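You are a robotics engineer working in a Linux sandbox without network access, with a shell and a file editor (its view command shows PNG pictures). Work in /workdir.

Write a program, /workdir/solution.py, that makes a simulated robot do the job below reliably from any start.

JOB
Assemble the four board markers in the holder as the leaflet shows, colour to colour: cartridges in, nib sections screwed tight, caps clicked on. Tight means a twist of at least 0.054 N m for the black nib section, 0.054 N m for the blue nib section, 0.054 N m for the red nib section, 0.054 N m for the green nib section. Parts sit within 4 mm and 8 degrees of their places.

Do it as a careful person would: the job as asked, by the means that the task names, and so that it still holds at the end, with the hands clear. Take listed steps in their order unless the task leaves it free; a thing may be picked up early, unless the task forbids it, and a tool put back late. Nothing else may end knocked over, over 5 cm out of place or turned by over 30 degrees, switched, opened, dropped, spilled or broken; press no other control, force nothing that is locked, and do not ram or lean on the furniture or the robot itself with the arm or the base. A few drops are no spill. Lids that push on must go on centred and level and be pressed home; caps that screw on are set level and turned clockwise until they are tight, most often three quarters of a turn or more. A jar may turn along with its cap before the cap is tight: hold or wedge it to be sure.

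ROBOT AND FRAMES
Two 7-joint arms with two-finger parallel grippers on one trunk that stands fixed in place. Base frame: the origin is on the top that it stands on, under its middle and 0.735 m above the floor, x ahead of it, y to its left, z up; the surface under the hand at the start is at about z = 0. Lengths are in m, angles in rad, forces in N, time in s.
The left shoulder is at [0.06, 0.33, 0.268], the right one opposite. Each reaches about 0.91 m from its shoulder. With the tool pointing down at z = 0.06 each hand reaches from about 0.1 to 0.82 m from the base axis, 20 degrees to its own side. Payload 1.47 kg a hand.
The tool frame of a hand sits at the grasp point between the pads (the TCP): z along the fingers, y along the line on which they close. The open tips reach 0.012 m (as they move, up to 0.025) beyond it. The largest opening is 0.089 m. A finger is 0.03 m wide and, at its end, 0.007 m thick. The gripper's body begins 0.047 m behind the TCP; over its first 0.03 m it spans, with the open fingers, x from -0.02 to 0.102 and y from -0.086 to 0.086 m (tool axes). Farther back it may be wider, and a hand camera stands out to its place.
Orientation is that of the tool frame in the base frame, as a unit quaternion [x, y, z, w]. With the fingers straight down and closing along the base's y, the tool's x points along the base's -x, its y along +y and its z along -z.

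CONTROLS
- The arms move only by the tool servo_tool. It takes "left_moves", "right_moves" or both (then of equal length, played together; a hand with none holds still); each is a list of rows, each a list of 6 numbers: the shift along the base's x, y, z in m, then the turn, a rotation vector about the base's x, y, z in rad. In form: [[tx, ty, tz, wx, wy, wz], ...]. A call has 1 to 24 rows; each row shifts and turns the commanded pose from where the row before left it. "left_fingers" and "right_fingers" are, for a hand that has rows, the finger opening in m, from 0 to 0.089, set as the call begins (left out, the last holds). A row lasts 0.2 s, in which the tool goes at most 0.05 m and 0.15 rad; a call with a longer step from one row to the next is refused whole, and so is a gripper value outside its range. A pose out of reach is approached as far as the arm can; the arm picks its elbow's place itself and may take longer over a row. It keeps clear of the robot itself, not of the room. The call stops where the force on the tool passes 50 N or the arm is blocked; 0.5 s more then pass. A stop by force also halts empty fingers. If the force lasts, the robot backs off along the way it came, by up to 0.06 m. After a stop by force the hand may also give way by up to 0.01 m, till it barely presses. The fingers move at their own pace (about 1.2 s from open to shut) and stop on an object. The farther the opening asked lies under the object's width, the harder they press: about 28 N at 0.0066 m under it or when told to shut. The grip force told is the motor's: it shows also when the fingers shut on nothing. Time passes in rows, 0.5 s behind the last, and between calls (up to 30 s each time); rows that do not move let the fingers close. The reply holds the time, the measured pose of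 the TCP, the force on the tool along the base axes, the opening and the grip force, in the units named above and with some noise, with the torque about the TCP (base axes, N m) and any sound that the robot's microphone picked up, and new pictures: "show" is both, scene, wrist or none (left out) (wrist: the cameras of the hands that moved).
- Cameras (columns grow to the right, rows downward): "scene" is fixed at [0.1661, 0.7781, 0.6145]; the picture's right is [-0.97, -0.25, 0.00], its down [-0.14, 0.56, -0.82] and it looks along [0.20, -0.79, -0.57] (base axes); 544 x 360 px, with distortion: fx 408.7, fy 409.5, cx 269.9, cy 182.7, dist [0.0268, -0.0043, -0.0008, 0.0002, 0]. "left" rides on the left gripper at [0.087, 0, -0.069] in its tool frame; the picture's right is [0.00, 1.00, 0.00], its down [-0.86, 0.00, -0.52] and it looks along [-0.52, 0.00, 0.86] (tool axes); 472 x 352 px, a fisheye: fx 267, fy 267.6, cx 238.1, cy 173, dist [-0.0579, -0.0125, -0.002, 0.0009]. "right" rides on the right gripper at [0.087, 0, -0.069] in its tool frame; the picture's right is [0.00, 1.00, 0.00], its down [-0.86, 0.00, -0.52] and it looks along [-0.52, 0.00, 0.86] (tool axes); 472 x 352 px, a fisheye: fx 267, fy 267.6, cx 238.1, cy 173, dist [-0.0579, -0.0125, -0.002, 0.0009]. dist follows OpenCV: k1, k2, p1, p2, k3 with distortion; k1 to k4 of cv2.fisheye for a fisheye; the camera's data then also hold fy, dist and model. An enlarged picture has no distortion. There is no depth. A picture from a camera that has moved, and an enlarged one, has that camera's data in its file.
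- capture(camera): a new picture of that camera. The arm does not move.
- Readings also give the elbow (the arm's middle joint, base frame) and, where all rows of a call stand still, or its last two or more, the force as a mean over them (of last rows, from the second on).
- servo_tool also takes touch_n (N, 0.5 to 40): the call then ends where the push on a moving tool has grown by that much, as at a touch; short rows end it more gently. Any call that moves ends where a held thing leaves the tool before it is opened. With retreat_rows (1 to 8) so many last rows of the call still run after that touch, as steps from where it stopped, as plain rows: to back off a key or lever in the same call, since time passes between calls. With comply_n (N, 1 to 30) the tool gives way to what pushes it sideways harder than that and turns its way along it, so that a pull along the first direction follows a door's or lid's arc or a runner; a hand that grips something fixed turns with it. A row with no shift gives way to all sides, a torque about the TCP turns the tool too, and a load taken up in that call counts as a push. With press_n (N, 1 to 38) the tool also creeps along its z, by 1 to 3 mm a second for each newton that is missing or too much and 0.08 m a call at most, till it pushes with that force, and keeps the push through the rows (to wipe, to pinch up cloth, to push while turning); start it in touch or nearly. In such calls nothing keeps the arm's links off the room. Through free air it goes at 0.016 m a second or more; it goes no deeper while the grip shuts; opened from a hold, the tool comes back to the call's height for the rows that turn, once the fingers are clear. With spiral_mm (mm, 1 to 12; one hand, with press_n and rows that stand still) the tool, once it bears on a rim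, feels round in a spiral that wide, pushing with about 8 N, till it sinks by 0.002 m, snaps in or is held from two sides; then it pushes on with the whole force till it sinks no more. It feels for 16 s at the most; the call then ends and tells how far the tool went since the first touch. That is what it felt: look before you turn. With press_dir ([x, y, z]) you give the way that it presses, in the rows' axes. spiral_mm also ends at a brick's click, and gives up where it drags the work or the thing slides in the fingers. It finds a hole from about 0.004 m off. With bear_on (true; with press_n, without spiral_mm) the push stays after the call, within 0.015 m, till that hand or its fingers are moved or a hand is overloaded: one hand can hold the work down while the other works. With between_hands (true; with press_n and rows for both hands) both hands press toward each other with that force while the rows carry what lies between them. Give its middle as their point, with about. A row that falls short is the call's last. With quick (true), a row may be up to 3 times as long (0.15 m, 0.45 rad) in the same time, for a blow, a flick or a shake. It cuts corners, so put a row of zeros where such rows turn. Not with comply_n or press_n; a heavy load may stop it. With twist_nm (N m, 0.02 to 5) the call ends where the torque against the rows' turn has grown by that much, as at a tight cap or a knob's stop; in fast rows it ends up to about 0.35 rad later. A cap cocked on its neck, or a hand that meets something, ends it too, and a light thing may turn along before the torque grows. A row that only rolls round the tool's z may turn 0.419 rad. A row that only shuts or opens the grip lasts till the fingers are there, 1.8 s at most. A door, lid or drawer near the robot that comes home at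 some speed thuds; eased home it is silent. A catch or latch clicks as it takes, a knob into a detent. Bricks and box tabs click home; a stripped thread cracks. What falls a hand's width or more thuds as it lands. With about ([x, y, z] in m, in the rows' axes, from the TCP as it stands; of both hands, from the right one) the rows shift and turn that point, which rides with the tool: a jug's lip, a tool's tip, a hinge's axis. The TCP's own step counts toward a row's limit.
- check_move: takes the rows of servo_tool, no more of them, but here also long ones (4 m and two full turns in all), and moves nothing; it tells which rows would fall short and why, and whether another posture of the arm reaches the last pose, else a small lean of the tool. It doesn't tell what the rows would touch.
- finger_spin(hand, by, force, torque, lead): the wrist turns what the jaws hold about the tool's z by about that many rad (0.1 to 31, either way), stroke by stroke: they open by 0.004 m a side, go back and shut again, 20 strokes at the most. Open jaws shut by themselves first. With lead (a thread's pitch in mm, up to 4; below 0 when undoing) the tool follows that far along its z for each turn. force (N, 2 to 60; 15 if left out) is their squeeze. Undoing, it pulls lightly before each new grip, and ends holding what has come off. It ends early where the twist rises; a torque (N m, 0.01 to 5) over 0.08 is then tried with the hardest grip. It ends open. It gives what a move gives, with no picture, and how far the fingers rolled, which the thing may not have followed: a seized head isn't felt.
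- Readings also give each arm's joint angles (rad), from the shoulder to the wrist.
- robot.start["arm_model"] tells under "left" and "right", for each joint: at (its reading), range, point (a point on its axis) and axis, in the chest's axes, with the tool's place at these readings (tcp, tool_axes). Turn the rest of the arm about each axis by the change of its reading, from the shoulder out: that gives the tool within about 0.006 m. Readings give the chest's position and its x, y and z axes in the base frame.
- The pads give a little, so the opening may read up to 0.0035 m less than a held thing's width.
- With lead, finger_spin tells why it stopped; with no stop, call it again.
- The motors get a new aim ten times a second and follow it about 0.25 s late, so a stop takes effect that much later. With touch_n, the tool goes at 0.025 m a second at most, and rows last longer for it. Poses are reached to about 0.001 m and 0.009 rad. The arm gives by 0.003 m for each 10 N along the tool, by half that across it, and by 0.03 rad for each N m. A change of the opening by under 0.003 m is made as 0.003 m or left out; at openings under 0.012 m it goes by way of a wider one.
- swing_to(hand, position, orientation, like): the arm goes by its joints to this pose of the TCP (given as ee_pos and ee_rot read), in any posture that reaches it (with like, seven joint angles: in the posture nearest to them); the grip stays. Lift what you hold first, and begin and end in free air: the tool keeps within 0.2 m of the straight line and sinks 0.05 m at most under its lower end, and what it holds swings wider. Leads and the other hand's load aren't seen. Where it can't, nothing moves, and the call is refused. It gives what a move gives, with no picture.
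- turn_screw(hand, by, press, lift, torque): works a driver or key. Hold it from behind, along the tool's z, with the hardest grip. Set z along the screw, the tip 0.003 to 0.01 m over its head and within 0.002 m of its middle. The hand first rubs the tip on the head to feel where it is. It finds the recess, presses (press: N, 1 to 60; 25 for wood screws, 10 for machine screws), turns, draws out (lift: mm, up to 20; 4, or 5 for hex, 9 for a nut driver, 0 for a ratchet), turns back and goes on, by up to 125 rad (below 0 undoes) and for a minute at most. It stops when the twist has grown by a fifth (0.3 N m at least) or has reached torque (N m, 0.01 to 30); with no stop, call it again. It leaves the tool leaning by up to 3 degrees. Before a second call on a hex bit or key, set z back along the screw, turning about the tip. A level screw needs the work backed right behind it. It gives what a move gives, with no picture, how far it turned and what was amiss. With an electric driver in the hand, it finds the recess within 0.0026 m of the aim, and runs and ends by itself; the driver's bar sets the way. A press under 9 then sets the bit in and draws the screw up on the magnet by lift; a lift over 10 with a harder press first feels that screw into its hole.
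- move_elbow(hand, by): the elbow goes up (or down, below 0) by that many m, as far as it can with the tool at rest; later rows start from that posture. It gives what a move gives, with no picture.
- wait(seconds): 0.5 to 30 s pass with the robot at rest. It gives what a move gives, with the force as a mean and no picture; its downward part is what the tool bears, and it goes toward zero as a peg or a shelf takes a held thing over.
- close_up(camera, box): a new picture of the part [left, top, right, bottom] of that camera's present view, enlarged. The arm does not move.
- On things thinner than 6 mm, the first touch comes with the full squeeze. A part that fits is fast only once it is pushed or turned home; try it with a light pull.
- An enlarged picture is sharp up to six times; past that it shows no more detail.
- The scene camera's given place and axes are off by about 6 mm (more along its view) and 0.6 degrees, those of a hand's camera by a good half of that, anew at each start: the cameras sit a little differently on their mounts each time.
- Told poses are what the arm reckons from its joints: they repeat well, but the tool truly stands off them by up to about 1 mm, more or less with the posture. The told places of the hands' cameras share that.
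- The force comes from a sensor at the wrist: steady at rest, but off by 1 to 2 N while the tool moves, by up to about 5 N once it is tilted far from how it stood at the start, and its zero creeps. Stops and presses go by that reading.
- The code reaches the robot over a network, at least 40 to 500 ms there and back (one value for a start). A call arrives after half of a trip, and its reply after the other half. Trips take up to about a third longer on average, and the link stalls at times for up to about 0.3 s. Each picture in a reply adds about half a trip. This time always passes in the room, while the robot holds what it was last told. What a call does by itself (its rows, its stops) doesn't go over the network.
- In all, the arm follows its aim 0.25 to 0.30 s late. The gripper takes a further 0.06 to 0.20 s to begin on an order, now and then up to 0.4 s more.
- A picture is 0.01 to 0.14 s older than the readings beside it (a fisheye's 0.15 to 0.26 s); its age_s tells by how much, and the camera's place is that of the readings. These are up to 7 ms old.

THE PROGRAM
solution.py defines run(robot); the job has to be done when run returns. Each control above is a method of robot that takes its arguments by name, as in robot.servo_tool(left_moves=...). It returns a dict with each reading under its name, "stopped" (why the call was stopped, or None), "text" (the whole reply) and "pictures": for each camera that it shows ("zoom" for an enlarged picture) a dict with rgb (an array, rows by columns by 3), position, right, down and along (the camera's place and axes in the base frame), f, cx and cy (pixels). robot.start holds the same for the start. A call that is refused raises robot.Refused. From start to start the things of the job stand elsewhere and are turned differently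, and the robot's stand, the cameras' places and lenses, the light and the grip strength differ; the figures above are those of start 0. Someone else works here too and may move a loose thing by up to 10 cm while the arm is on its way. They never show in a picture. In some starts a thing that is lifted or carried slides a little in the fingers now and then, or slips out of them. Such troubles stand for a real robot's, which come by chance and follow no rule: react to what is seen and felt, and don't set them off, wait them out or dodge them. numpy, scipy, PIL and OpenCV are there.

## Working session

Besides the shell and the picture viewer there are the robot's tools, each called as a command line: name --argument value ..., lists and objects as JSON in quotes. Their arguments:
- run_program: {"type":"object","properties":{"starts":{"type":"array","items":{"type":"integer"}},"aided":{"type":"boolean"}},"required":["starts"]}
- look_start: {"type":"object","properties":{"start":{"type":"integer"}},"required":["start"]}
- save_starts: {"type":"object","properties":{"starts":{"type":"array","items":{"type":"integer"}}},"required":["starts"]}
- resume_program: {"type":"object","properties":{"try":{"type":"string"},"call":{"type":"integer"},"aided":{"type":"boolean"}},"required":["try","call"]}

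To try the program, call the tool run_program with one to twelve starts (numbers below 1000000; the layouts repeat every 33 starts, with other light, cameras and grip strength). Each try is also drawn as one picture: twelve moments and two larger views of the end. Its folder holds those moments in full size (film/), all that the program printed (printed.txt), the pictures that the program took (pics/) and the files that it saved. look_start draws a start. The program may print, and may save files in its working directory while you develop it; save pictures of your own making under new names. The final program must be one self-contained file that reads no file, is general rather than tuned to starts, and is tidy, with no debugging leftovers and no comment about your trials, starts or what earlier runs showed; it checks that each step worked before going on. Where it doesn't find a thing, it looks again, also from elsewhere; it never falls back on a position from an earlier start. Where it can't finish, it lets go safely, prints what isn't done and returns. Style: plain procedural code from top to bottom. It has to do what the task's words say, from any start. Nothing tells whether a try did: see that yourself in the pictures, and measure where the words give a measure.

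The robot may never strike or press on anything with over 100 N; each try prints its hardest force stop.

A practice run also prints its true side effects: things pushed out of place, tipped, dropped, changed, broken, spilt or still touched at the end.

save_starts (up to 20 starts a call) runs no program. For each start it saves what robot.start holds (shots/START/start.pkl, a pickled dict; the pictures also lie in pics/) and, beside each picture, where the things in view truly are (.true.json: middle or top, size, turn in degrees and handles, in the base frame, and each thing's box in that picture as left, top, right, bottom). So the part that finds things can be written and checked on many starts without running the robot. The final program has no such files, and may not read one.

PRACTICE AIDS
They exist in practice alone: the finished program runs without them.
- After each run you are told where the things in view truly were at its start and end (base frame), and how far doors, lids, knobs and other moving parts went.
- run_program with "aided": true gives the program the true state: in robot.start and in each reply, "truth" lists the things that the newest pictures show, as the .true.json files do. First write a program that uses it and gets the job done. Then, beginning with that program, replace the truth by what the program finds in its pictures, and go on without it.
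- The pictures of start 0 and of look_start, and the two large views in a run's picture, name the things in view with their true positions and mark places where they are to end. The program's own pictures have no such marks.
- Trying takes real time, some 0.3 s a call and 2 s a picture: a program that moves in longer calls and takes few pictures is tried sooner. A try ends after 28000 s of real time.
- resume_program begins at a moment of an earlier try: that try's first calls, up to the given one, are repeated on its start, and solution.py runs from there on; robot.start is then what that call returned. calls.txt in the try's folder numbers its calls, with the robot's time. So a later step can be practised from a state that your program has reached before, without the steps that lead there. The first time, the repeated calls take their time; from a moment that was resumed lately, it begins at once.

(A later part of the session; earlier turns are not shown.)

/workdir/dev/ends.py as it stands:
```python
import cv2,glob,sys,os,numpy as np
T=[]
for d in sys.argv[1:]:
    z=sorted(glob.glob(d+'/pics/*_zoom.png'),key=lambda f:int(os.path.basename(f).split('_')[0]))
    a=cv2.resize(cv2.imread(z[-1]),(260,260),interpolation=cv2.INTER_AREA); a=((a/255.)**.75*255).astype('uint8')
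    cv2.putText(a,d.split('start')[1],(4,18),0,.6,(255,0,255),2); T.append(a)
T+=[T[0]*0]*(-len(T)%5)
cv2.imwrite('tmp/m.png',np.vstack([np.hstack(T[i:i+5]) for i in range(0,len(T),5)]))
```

run_program --starts '[145,146,147,148,149,150,151,152,167,174]'

```text
start 145: the program ran to its end; ended at 3047 s after 1790 calls; force stops 0; side effects: none; picture: runs/059_start145/film.png
truly, at the start (base frame, m): marker holder middle [0.308, -0.117, 0.024], turned 176.0 degrees; black barrel middle [0.487, 0.215, 0.055], turned -90.0 degrees; black ink cartridge middle [0.487, 0.015, 0.06], turned -90.0 degrees; blue barrel middle [0.487, 0.315, 0.055], turned -90.0 degrees; blue ink cartridge middle [0.487, -0.085, 0.06], turned -90.0 degrees; red barrel middle [0.487, 0.165, 0.055], turned -90.0 degrees; red ink cartridge middle [0.487, 0.065, 0.06], turned -90.0 degrees; green barrel middle [0.487, 0.265, 0.055], turned -90.0 degrees; green ink cartridge middle [0.487, -0.035, 0.06], turned -90.0 degrees; black nib section middle [0.456, 0.151, 0.017], turned 9.0 degrees; black marker cap middle [0.45, -0.156, 0.011], turned -90.0 degrees; blue nib section middle [0.161, 0.057, 0.009], turned 111.0 degrees; blue marker cap middle [0.304, 0.368, 0.019], turned -44.0 degrees; red nib section middle [0.339, 0.013, 0.017], turned -106.0 degrees; red marker cap middle [0.19, 0.27, 0.016], turned -152.0 degrees; green nib section middle [0.37, 0.354, 0.017], turned -51.0 degrees
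truly, at the end (base frame, m): marker holder middle [0.309, -0.118, 0.024], turned 176.0 degrees; black barrel middle [0.384, -0.124, 0.061], turned -67.0 degrees; black ink cartridge middle [0.384, -0.124, 0.07], turned -67.0 degrees; blue barrel middle [0.334, -0.12, 0.061], turned -115.0 degrees; blue ink cartridge middle [0.334, -0.12, 0.07], turned -86.0 degrees; red barrel middle [0.284, -0.116, 0.061], turned 46.0 degrees; red ink cartridge middle [0.285, -0.116, 0.07], turned 47.0 degrees; green barrel middle [0.234, -0.112, 0.061], turned -125.0 degrees; green ink cartridge middle [0.233, -0.112, 0.07], turned -48.0 degrees; black nib section middle [0.384, -0.124, 0.122], turned 145.0 degrees; black marker cap middle [0.384, -0.124, 0.136], turned 135.0 degrees; blue nib section middle [0.334, -0.12, 0.122], turned 89.0 degrees; blue marker cap middle [0.334, -0.12, 0.136], turned 105.0 degrees; red nib section middle [0.284, -0.116, 0.122], turned -74.0 degrees; red marker cap middle [0.284, -0.116, 0.136], turned -78.0 degrees; green nib section middle [0.234, -0.112, 0.122], turned 128.0 degrees
All four markers are assembled.

start 146: the program ran to its end; ended at 3259 s after 1712 calls; force stops 0; side effects: none; picture: runs/059_start146/film.png
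truly, at the start (base frame, m): marker holder middle [0.216, -0.085, 0.024], turned 15.0 degrees; black barrel middle [0.487, 0.215, 0.055], turned -90.0 degrees; black ink cartridge middle [0.487, 0.015, 0.06], turned -90.0 degrees; blue barrel middle [0.487, 0.315, 0.055], turned -90.0 degrees; blue ink cartridge middle [0.487, -0.085, 0.06], turned -90.0 degrees; red barrel middle [0.487, 0.165, 0.055], turned -90.0 degrees; red ink cartridge middle [0.487, 0.065, 0.06], turned -90.0 degrees; green barrel middle [0.487, 0.265, 0.055], turned -90.0 degrees; green ink cartridge middle [0.487, -0.035, 0.06], turned -90.0 degrees; black nib section middle [0.297, 0.218, 0.017], turned 69.0 degrees; black marker cap middle [0.162, 0.048, 0.011], turned -162.0 degrees; blue nib section middle [0.332, 0.257, 0.017], turned 60.0 degrees; blue marker cap middle [0.489, 0.123, 0.019], turned -99.0 degrees; red nib section middle [0.417, 0.281, 0.017], turned 14.0 degrees; red marker cap middle [0.165, 0.245, 0.011], turned 180.0 degrees; green nib section middle [0.223, 0.12, 0.017], turned 145.0 degrees
truly, at the end (base frame, m): marker holder middle [0.219, -0.086, 0.024], turned 15.0 degrees; black barrel middle [0.146, -0.105, 0.06], turned -4.0 degrees; black ink cartridge middle [0.147, -0.105, 0.069], turned -8.0 degrees; blue barrel middle [0.195, -0.092, 0.061], turned 47.0 degrees; blue ink cartridge middle [0.195, -0.092, 0.069], turned 30.0 degrees; red barrel middle [0.243, -0.079, 0.061], turned 103.0 degrees; red ink cartridge middle [0.243, -0.079, 0.07], turned 55.0 degrees; green barrel middle [0.292, -0.066, 0.061], turned 56.0 degrees; green ink cartridge middle [0.293, -0.066, 0.07], turned 26.0 degrees; black nib section middle [0.146, -0.105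, 0.122], turned 176.0 degrees; black marker cap middle [0.146, -0.105, 0.136], turned 96.0 degrees; blue nib section middle [0.195, -0.092, 0.122], turned -127.0 degrees; blue marker cap middle [0.195, -0.092, 0.136], turned 105.0 degrees; red nib section middle [0.243, -0.079, 0.122], turned -168.0 degrees; red marker cap middle [0.243, -0.079, 0.136], turned 9.0 degrees; green nib section middle [0.292, -0.066, 0.122], turned -154.0 degrees
All four markers are assembled.

start 147: the program ran to its end; ended at 2589 s after 1654 calls; force stops 0; side effects: none; picture: runs/059_start147/film.png
truly, at the start (base frame, m): marker holder middle [0.35, 0.083, 0.024], turned -92.0 degrees; black barrel middle [0.474, 0.22, 0.055], turned -92.0 degrees; black ink cartridge middle [0.468, 0.02, 0.06], turned -92.0 degrees; blue barrel middle [0.477, 0.32, 0.055], turned -92.0 degrees; blue ink cartridge middle [0.465, -0.08, 0.06], turned -92.0 degrees; red barrel middle [0.473, 0.17, 0.055], turned -92.0 degrees; red ink cartridge middle [0.47, 0.07, 0.06], turned -92.0 degrees; green barrel middle [0.476, 0.27, 0.055], turned -92.0 degrees; green ink cartridge middle [0.467, -0.03, 0.06], turned -92.0 degrees; black nib section middle [0.279, 0.323, 0.017], turned -132.0 degrees; black marker cap middle [0.306, -0.114, 0.019], turned -126.0 degrees; blue nib section middle [0.406, 0.078, 0.017], turned -59.0 degrees; blue marker cap middle [0.345, 0.264, 0.019], turned -148.0 degrees; red nib section middle [0.186, 0.055, 0.017], turned -167.0 degrees; red marker cap middle [0.194, 0.327, 0.019], turned -142.0 degrees; green nib section middle [0.165, 0.29, 0.01], turned 123.0 degrees
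truly, at the end (base frame, m): marker holder middle [0.351, 0.083, 0.024], turned -92.0 degrees; black barrel middle [0.353, 0.158, 0.061], turned -54.0 degrees; black ink cartridge middle [0.353, 0.157, 0.07], turned -98.0 degrees; blue barrel middle [0.352, 0.108, 0.061], turned 127.0 degrees; blue ink cartridge middle [0.352, 0.108, 0.07], turned 84.0 degrees; red barrel middle [0.35, 0.058, 0.061], turned 164.0 degrees; red ink cartridge middle [0.35, 0.057, 0.07], turned 37.0 degrees; green barrel middle [0.349, 0.008, 0.061], turned 77.0 degrees; green ink cartridge middle [0.348, 0.008, 0.07], turned 106.0 degrees; black nib section middle [0.353, 0.158, 0.122], turned 111.0 degrees; black marker cap middle [0.353, 0.158, 0.136], turned 47.0 degrees; blue nib section middle [0.352, 0.108, 0.122], turned 8.0 degrees; blue marker cap middle [0.352, 0.108, 0.136], turned -14.0 degrees; red nib section middle [0.35, 0.058, 0.122], turned 32.0 degrees; red marker cap middle [0.35, 0.058, 0.136], turned 175.0 degrees; green nib section middle [0.349, 0.008, 0.122], turned 94.0 degrees
All four markers are assembled.

start 148: the program ran to its end; ended at 2417 s after 1505 calls; force stops 0; side effects: none; picture: runs/059_start148/film.png
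truly, at the start (base frame, m): marker holder middle [0.41, 0.157, 0.024], turned -95.0 degrees; black barrel middle [0.487, 0.215, 0.055], turned -90.0 degrees; black ink cartridge middle [0.487, 0.015, 0.06], turned -90.0 degrees; blue barrel middle [0.487, 0.315, 0.055], turned -90.0 degrees; blue ink cartridge middle [0.487, -0.085, 0.06], turned -90.0 degrees; red barrel middle [0.487, 0.165, 0.055], turned -90.0 degrees; red ink cartridge middle [0.487, 0.065, 0.06], turned -90.0 degrees; green barrel middle [0.487, 0.265, 0.055], turned -90.0 degrees; green ink cartridge middle [0.487, -0.035, 0.06], turned -90.0 degrees; black nib section middle [0.32, 0.037, 0.017], turned 138.0 degrees; black marker cap middle [0.328, -0.123, 0.019], turned 64.0 degrees; blue nib section middle [0.312, 0.1, 0.017], turned -120.0 degrees; blue marker cap middle [0.264, -0.032, 0.019], turned 52.0 degrees; red nib section middle [0.229, 0.187, 0.017], turned -106.0 degrees; red marker cap middle [0.3, 0.257, 0.019], turned -61.0 degrees; green nib section middle [0.215, 0.242, 0.017], turned 153.0 degrees
truly, at the end (base frame, m): marker holder middle [0.412, 0.157, 0.024], turned -95.0 degrees; black barrel middle [0.418, 0.231, 0.061], turned 81.0 degrees; black ink cartridge middle [0.418, 0.231, 0.07], turned 110.0 degrees; blue barrel middle [0.414, 0.181, 0.061], turned 40.0 degrees; blue ink cartridge middle [0.414, 0.181, 0.07], turned 111.0 degrees; red barrel middle [0.41, 0.132, 0.061], turned 80.0 degrees; red ink cartridge middle [0.409, 0.132, 0.07], turned 91.0 degrees; green barrel middle [0.405, 0.082, 0.061], turned 116.0 degrees; green ink cartridge middle [0.405, 0.082, 0.07], turned -4.0 degrees; black nib section middle [0.418, 0.231, 0.122], turned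 -169.0 degrees; black marker cap middle [0.418, 0.231, 0.136], turned 28.0 degrees; blue nib section middle [0.414, 0.181, 0.122], turned 28.0 degrees; blue marker cap middle [0.414, 0.181, 0.136], turned -16.0 degrees; red nib section middle [0.41, 0.132, 0.122], turned 14.0 degrees; red marker cap middle [0.41, 0.132, 0.136], turned 177.0 degrees; green nib section middle [0.405, 0.082, 0.122], turned 40.0 degrees
All four markers are assembled.

start 149: the program ran to its end; ended at 2536 s after 1562 calls; force stops 0; side effects: none; picture: runs/059_start149/film.png
truly, at the start (base frame, m): marker holder middle [0.367, 0.075, 0.024], turned -90.0 degrees; black barrel middle [0.487, 0.215, 0.055], turned -90.0 degrees; black ink cartridge middle [0.487, 0.015, 0.06], turned -90.0 degrees; blue barrel middle [0.487, 0.315, 0.055], turned -90.0 degrees; blue ink cartridge middle [0.487, -0.085, 0.06], turned -90.0 degrees; red barrel middle [0.487, 0.165, 0.055], turned -90.0 degrees; red ink cartridge middle [0.487, 0.065, 0.06], turned -90.0 degrees; green barrel middle [0.487, 0.265, 0.055], turned -90.0 degrees; green ink cartridge middle [0.487, -0.035, 0.06], turned -90.0 degrees; black nib section middle [0.444, 0.018, 0.017], turned -85.0 degrees; black marker cap middle [0.444, -0.068, 0.019], turned 163.0 degrees; blue nib section middle [0.451, 0.243, 0.017], turned 21.0 degrees; blue marker cap middle [0.295, 0.352, 0.019], turned 165.0 degrees; red nib section middle [0.122, 0.054, 0.009], turned 119.0 degrees; red marker cap middle [0.244, 0.119, 0.019], turned -174.0 degrees; green nib section middle [0.206, 0.364, 0.017], turned 71.0 degrees
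truly, at the end (base frame, m): marker holder middle [0.368, 0.074, 0.024], turned -90.0 degrees; black barrel middle [0.368, 0.149, 0.061], turned -59.0 degrees; black ink cartridge middle [0.369, 0.149, 0.07], turned -89.0 degrees; blue barrel middle [0.369, 0.099, 0.061], turned -13.0 degrees; blue ink cartridge middle [0.369, 0.099, 0.07], turned -56.0 degrees; red barrel middle [0.368, 0.049, 0.061], turned -144.0 degrees; red ink cartridge middle [0.368, 0.05, 0.07], turned -24.0 degrees; green barrel middle [0.368, -0.001, 0.061], turned -86.0 degrees; green ink cartridge middle [0.368, -0.001, 0.07], turned -26.0 degrees; black nib section middle [0.368, 0.149, 0.122], turned 78.0 degrees; black marker cap middle [0.368, 0.149, 0.136], turned 15.0 degrees; blue nib section middle [0.369, 0.099, 0.122], turned -70.0 degrees; blue marker cap middle [0.369, 0.099, 0.136], turned -33.0 degrees; red nib section middle [0.368, 0.049, 0.122], turned 35.0 degrees; red marker cap middle [0.368, 0.049, 0.136], turned -155.0 degrees; green nib section middle [0.368, -0.001, 0.122], turned -115.0 degrees
All four markers are assembled.

start 150: the program ran to its end; ended at 2297 s after 1438 calls; force stops 0; side effects: none; picture: runs/059_start150/film.png
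truly, at the start (base frame, m): marker holder middle [0.374, 0.233, 0.024], turned 53.0 degrees; black barrel middle [0.487, 0.215, 0.055], turned -90.0 degrees; black ink cartridge middle [0.487, 0.015, 0.06], turned -90.0 degrees; blue barrel middle [0.487, 0.315, 0.055], turned -90.0 degrees; blue ink cartridge middle [0.487, -0.085, 0.06], turned -90.0 degrees; red barrel middle [0.487, 0.165, 0.055], turned -90.0 degrees; red ink cartridge middle [0.487, 0.065, 0.06], turned -90.0 degrees; green barrel middle [0.487, 0.265, 0.055], turned -90.0 degrees; green ink cartridge middle [0.487, -0.035, 0.06], turned -90.0 degrees; black nib section middle [0.231, 0.33, 0.017], turned 131.0 degrees; black marker cap middle [0.356, -0.061, 0.019], turned 68.0 degrees; blue nib section middle [0.41, -0.048, 0.017], turned -37.0 degrees; blue marker cap middle [0.257, -0.132, 0.019], turned 160.0 degrees; red nib section middle [0.149, 0.2, 0.009], turned -178.0 degrees; red marker cap middle [0.176, -0.016, 0.011], turned 59.0 degrees; green nib section middle [0.281, 0.08, 0.017], turned -80.0 degrees
truly, at the end (base frame, m): marker holder middle [0.375, 0.233, 0.024], turned 53.0 degrees; black barrel middle [0.33, 0.173, 0.061], turned -99.0 degrees; black ink cartridge middle [0.331, 0.173, 0.07], turned -69.0 degrees; blue barrel middle [0.36, 0.212, 0.061], turned 45.0 degrees; blue ink cartridge middle [0.36, 0.213, 0.07], turned 67.0 degrees; red barrel middle [0.391, 0.253, 0.061], turned -66.0 degrees; red ink cartridge middle [0.39, 0.253, 0.07], turned -40.0 degrees; green barrel middle [0.421, 0.293, 0.061], turned -68.0 degrees; green ink cartridge middle [0.421, 0.293, 0.07], turned -68.0 degrees; black nib section middle [0.33, 0.173, 0.122], turned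 -39.0 degrees; black marker cap middle [0.33, 0.173, 0.136], turned -105.0 degrees; blue nib section middle [0.36, 0.212, 0.122], turned 65.0 degrees; blue marker cap middle [0.36, 0.212, 0.136], turned -17.0 degrees; red nib section middle [0.391, 0.253, 0.122], turned -80.0 degrees; red marker cap middle [0.391, 0.253, 0.136], turned -36.0 degrees; green nib section middle [0.421, 0.293, 0.122], turned 80.0 degrees
All four markers are assembled.

start 151: the program ran to its end; ended at 2402 s after 1533 calls; force stops 0; side effects: none; picture: runs/059_start151/film.png
truly, at the start (base frame, m): marker holder middle [0.346, 0.395, 0.024], turned -95.0 degrees; black barrel middle [0.487, 0.515, 0.055], turned -90.0 degrees; black ink cartridge middle [0.487, 0.315, 0.06], turned -90.0 degrees; blue barrel middle [0.487, 0.615, 0.055], turned -90.0 degrees; blue ink cartridge middle [0.487, 0.215, 0.06], turned -90.0 degrees; red barrel middle [0.487, 0.465, 0.055], turned -90.0 degrees; red ink cartridge middle [0.487, 0.365, 0.06], turned -90.0 degrees; green barrel middle [0.487, 0.565, 0.055], turned -90.0 degrees; green ink cartridge middle [0.487, 0.265, 0.06], turned -90.0 degrees; black nib section middle [0.223, 0.29, 0.017], turned -75.0 degrees; black marker cap middle [0.346, 0.252, 0.019], turned 159.0 degrees; blue nib section middle [0.208, 0.437, 0.017], turned -96.0 degrees; blue marker cap middle [0.495, 0.174, 0.019], turned -87.0 degrees; red nib section middle [0.401, 0.618, 0.017], turned 145.0 degrees; red marker cap middle [0.424, 0.265, 0.019], turned 119.0 degrees; green nib section middle [0.088, 0.536, 0.009], turned 158.0 degrees
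truly, at the end (base frame, m): marker holder middle [0.347, 0.395, 0.024], turned -95.0 degrees; black barrel middle [0.353, 0.47, 0.061], turned 116.0 degrees; black ink cartridge middle [0.354, 0.47, 0.07], turned 101.0 degrees; blue barrel middle [0.349, 0.421, 0.061], turned 93.0 degrees; blue ink cartridge middle [0.35, 0.42, 0.07], turned 123.0 degrees; red barrel middle [0.345, 0.37, 0.061], turned 94.0 degrees; red ink cartridge middle [0.346, 0.37, 0.07], turned 93.0 degrees; green barrel middle [0.341, 0.32, 0.061], turned 92.0 degrees; green ink cartridge middle [0.341, 0.321, 0.07], turned 76.0 degrees; black nib section middle [0.353, 0.47, 0.122], turned 161.0 degrees; black marker cap middle [0.353, 0.47, 0.136], turned 149.0 degrees; blue nib section middle [0.349, 0.421, 0.122], turned 155.0 degrees; blue marker cap middle [0.349, 0.421, 0.136], turned -19.0 degrees; red nib section middle [0.345, 0.37, 0.122], turned 124.0 degrees; red marker cap middle [0.345, 0.37, 0.136], turned 17.0 degrees; green nib section middle [0.341, 0.32, 0.122], turned 167.0 degrees
All four markers are assembled.

start 152: the program ran to its end; ended at 2567 s after 1509 calls; force stops 0; side effects: none; picture: runs/059_start152/film.png
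truly, at the start (base frame, m): marker holder middle [0.367, 0.075, 0.024], turned -90.0 degrees; black barrel middle [0.487, 0.215, 0.055], turned -90.0 degrees; black ink cartridge middle [0.487, 0.015, 0.06], turned -90.0 degrees; blue barrel middle [0.487, 0.315, 0.055], turned -90.0 degrees; blue ink cartridge middle [0.487, -0.085, 0.06], turned -90.0 degrees; red barrel middle [0.487, 0.165, 0.055], turned -90.0 degrees; red ink cartridge middle [0.487, 0.065, 0.06], turned -90.0 degrees; green barrel middle [0.487, 0.265, 0.055], turned -90.0 degrees; green ink cartridge middle [0.487, -0.035, 0.06], turned -90.0 degrees; black nib section middle [0.438, 0.147, 0.017], turned -53.0 degrees; black marker cap middle [0.36, -0.112, 0.019], turned 120.0 degrees; blue nib section middle [0.29, -0.046, 0.017], turned -133.0 degrees; blue marker cap middle [0.206, -0.07, 0.019], turned 158.0 degrees; red nib section middle [0.231, 0.145, 0.017], turned 162.0 degrees; red marker cap middle [0.174, 0.265, 0.011], turned -118.0 degrees; green nib section middle [0.409, 0.236, 0.017], turned -145.0 degrees
truly, at the end (base frame, m): marker holder middle [0.368, 0.074, 0.024], turned -90.0 degrees; black barrel middle [0.368, 0.149, 0.061], turned -74.0 degrees; black ink cartridge middle [0.368, 0.149, 0.07], turned -104.0 degrees; blue barrel middle [0.368, 0.099, 0.061], turned -79.0 degrees; blue ink cartridge middle [0.367, 0.099, 0.07], turned -34.0 degrees; red barrel middle [0.368, 0.049, 0.061], turned 50.0 degrees; red ink cartridge middle [0.368, 0.049, 0.07], turned 50.0 degrees; green barrel middle [0.368, -0.001, 0.061], turned -58.0 degrees; green ink cartridge middle [0.368, -0.001, 0.07], turned -14.0 degrees; black nib section middle [0.368, 0.149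, 0.122], turned 76.0 degrees; black marker cap middle [0.368, 0.149, 0.136], turned 30.0 degrees; blue nib section middle [0.368, 0.099, 0.122], turned -124.0 degrees; blue marker cap middle [0.368, 0.099, 0.136], turned 30.0 degrees; red nib section middle [0.368, 0.049, 0.122], turned 7.0 degrees; red marker cap middle [0.368, 0.049, 0.136], turned -60.0 degrees; green nib section middle [0.368, -0.001, 0.122], turned -116.0 degrees
All four markers are assembled.

start 167: the program ran to its end; ended at 2706 s after 1725 calls; force stops 0; side effects: none; picture: runs/059_start167/film.png
truly, at the start (base frame, m): marker holder middle [0.157, 0.059, 0.016], turned -91.0 degrees; black barrel middle [0.487, 0.215, 0.055], turned -90.0 degrees; black ink cartridge middle [0.487, 0.015, 0.06], turned -90.0 degrees; blue barrel middle [0.487, 0.315, 0.055], turned -90.0 degrees; blue ink cartridge middle [0.487, -0.085, 0.06], turned -90.0 degrees; red barrel middle [0.487, 0.165, 0.055], turned -90.0 degrees; red ink cartridge middle [0.487, 0.065, 0.06], turned -90.0 degrees; green barrel middle [0.487, 0.265, 0.055], turned -90.0 degrees; green ink cartridge middle [0.487, -0.035, 0.06], turned -90.0 degrees; black nib section middle [0.148, -0.112, 0.009], turned 9.0 degrees; black marker cap middle [0.452, -0.082, 0.019], turned 167.0 degrees; blue nib section middle [0.388, 0.091, 0.017], turned -157.0 degrees; blue marker cap middle [0.449, 0.051, 0.019], turned -85.0 degrees; red nib section middle [0.354, 0.25, 0.017], turned 40.0 degrees; red marker cap middle [0.552, -0.111, 0.015], turned 59.0 degrees; green nib section middle [0.391, 0.308, 0.017], turned 72.0 degrees
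truly, at the end (base frame, m): marker holder middle [0.157, 0.06, 0.016], turned -91.0 degrees; black barrel middle [0.158, 0.136, 0.053], turned -145.0 degrees; black ink cartridge middle [0.158, 0.136, 0.062], turned 77.0 degrees; blue barrel middle [0.158, 0.085, 0.053], turned -45.0 degrees; blue ink cartridge middle [0.157, 0.086, 0.062], turned -75.0 degrees; red barrel middle [0.156, 0.035, 0.053], turned -16.0 degrees; red ink cartridge middle [0.156, 0.035, 0.062], turned 13.0 degrees; green barrel middle [0.156, -0.015, 0.053], turned 11.0 degrees; green ink cartridge middle [0.155, -0.015, 0.062], turned 70.0 degrees; black nib section middle [0.158, 0.136, 0.114], turned 63.0 degrees; black marker cap middle [0.158, 0.136, 0.128], turned -79.0 degrees; blue nib section middle [0.158, 0.085, 0.114], turned -170.0 degrees; blue marker cap middle [0.158, 0.085, 0.128], turned 12.0 degrees; red nib section middle [0.156, 0.035, 0.114], turned 160.0 degrees; red marker cap middle [0.156, 0.035, 0.128], turned -77.0 degrees; green nib section middle [0.156, -0.015, 0.114], turned 158.0 degrees
All four markers are assembled.

start 174: the program ran to its end; ended at 2379 s after 1497 calls; force stops 0; side effects: none; picture: runs/059_start174/film.png
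truly, at the start (base frame, m): marker holder middle [0.252, 0.11, 0.024], turned 88.0 degrees; black barrel middle [0.437, 0.215, 0.055], turned -90.0 degrees; black ink cartridge middle [0.437, 0.015, 0.06], turned -90.0 degrees; blue barrel middle [0.437, 0.315, 0.055], turned -90.0 degrees; blue ink cartridge middle [0.437, -0.085, 0.06], turned -90.0 degrees; red barrel middle [0.437, 0.165, 0.055], turned -90.0 degrees; red ink cartridge middle [0.437, 0.065, 0.06], turned -90.0 degrees; green barrel middle [0.437, 0.265, 0.055], turned -90.0 degrees; green ink cartridge middle [0.437, -0.035, 0.06], turned -90.0 degrees; black nib section middle [0.284, 0.354, 0.017], turned 125.0 degrees; black marker cap middle [0.299, -0.121, 0.019], turned -108.0 degrees; blue nib section middle [0.126, -0.019, 0.01], turned -92.0 degrees; blue marker cap middle [0.281, 0.257, 0.019], turned -179.0 degrees; red nib section middle [0.4, 0.12, 0.017], turned -13.0 degrees; red marker cap middle [0.231, 0.246, 0.019], turned 171.0 degrees; green nib section middle [0.375, 0.267, 0.017], turned 57.0 degrees
truly, at the end (base frame, m): marker holder middle [0.253, 0.109, 0.024], turned 88.0 degrees; black barrel middle [0.251, 0.034, 0.061], turned -19.0 degrees; black ink cartridge middle [0.251, 0.034, 0.07], turned 56.0 degrees; blue barrel middle [0.252, 0.084, 0.061], turned 16.0 degrees; blue ink cartridge middle [0.253, 0.084, 0.07], turned 65.0 degrees; red barrel middle [0.254, 0.134, 0.061], turned 80.0 degrees; red ink cartridge middle [0.253, 0.134, 0.07], turned 51.0 degrees; green barrel middle [0.255, 0.184, 0.061], turned -173.0 degrees; green ink cartridge middle [0.255, 0.184, 0.07], turned 127.0 degrees; black nib section middle [0.251, 0.034, 0.122],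 turned 147.0 degrees; black marker cap middle [0.251, 0.034, 0.136], turned -5.0 degrees; blue nib section middle [0.252, 0.084, 0.122], turned -177.0 degrees; blue marker cap middle [0.252, 0.084, 0.136], turned 34.0 degrees; red nib section middle [0.254, 0.134, 0.122], turned -173.0 degrees; red marker cap middle [0.254, 0.134, 0.136], turned 30.0 degrees; green nib section middle [0.255, 0.184, 0.122], turned -10.0 degrees
All four markers are assembled.
```

```bash
cd /workdir; cmp solution.py dev/final_059.py && cmp solution.py runs/059_start174/solution.py && echo same; grep -n -i "start [0-9]\|trial\|debug\|open(" solution.py | head -3; python3 dev/ends.py runs/059_start*; python3 -c "
import cv2; a=cv2.imread('tmp/m.png'); cv2.imwrite('tmp/m59.png',a)"; python3 dev/ends.py runs/054_start* $(ls -d runs/055_start* | grep -v 141); python3 -c "
import cv2; a=cv2.imread('tmp/m.png'); cv2.imwrite('tmp/m55.png',cv2.resize(a,None,fx=.6,fy=.6,interpolation=cv2.INTER_AREA))"
```

```text
same
```

View /workdir/tmp/m59.png

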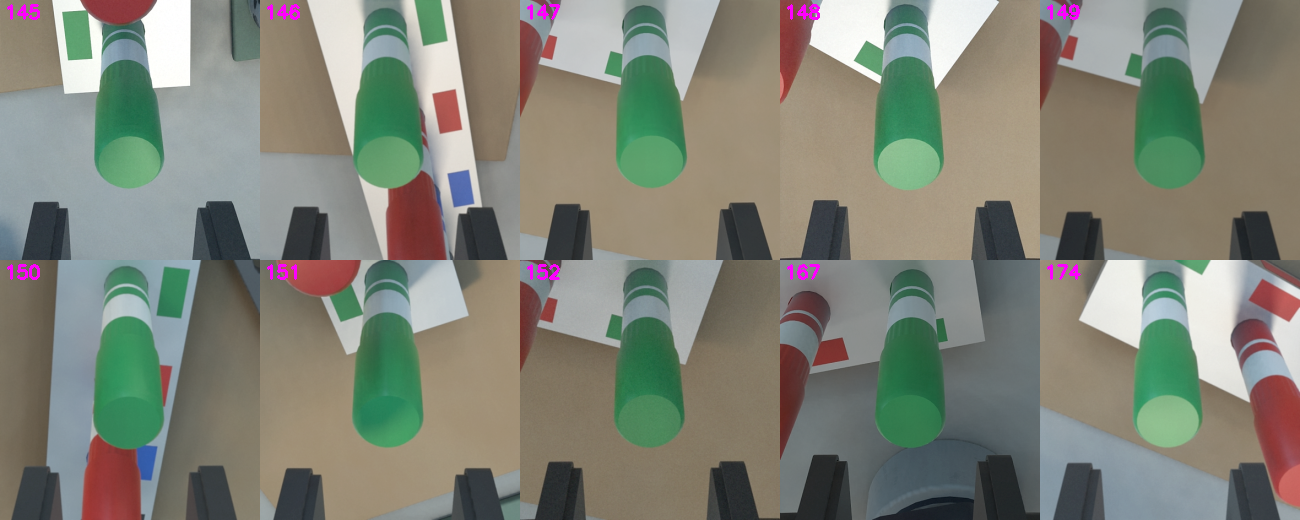

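View /workdir/tmp/m55.png

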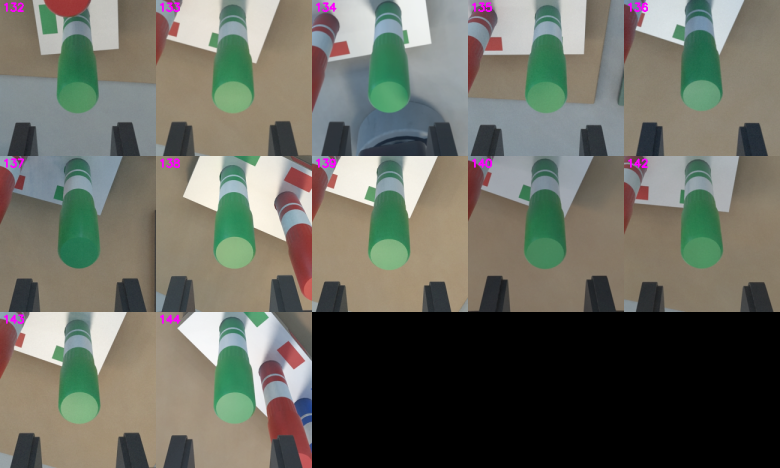

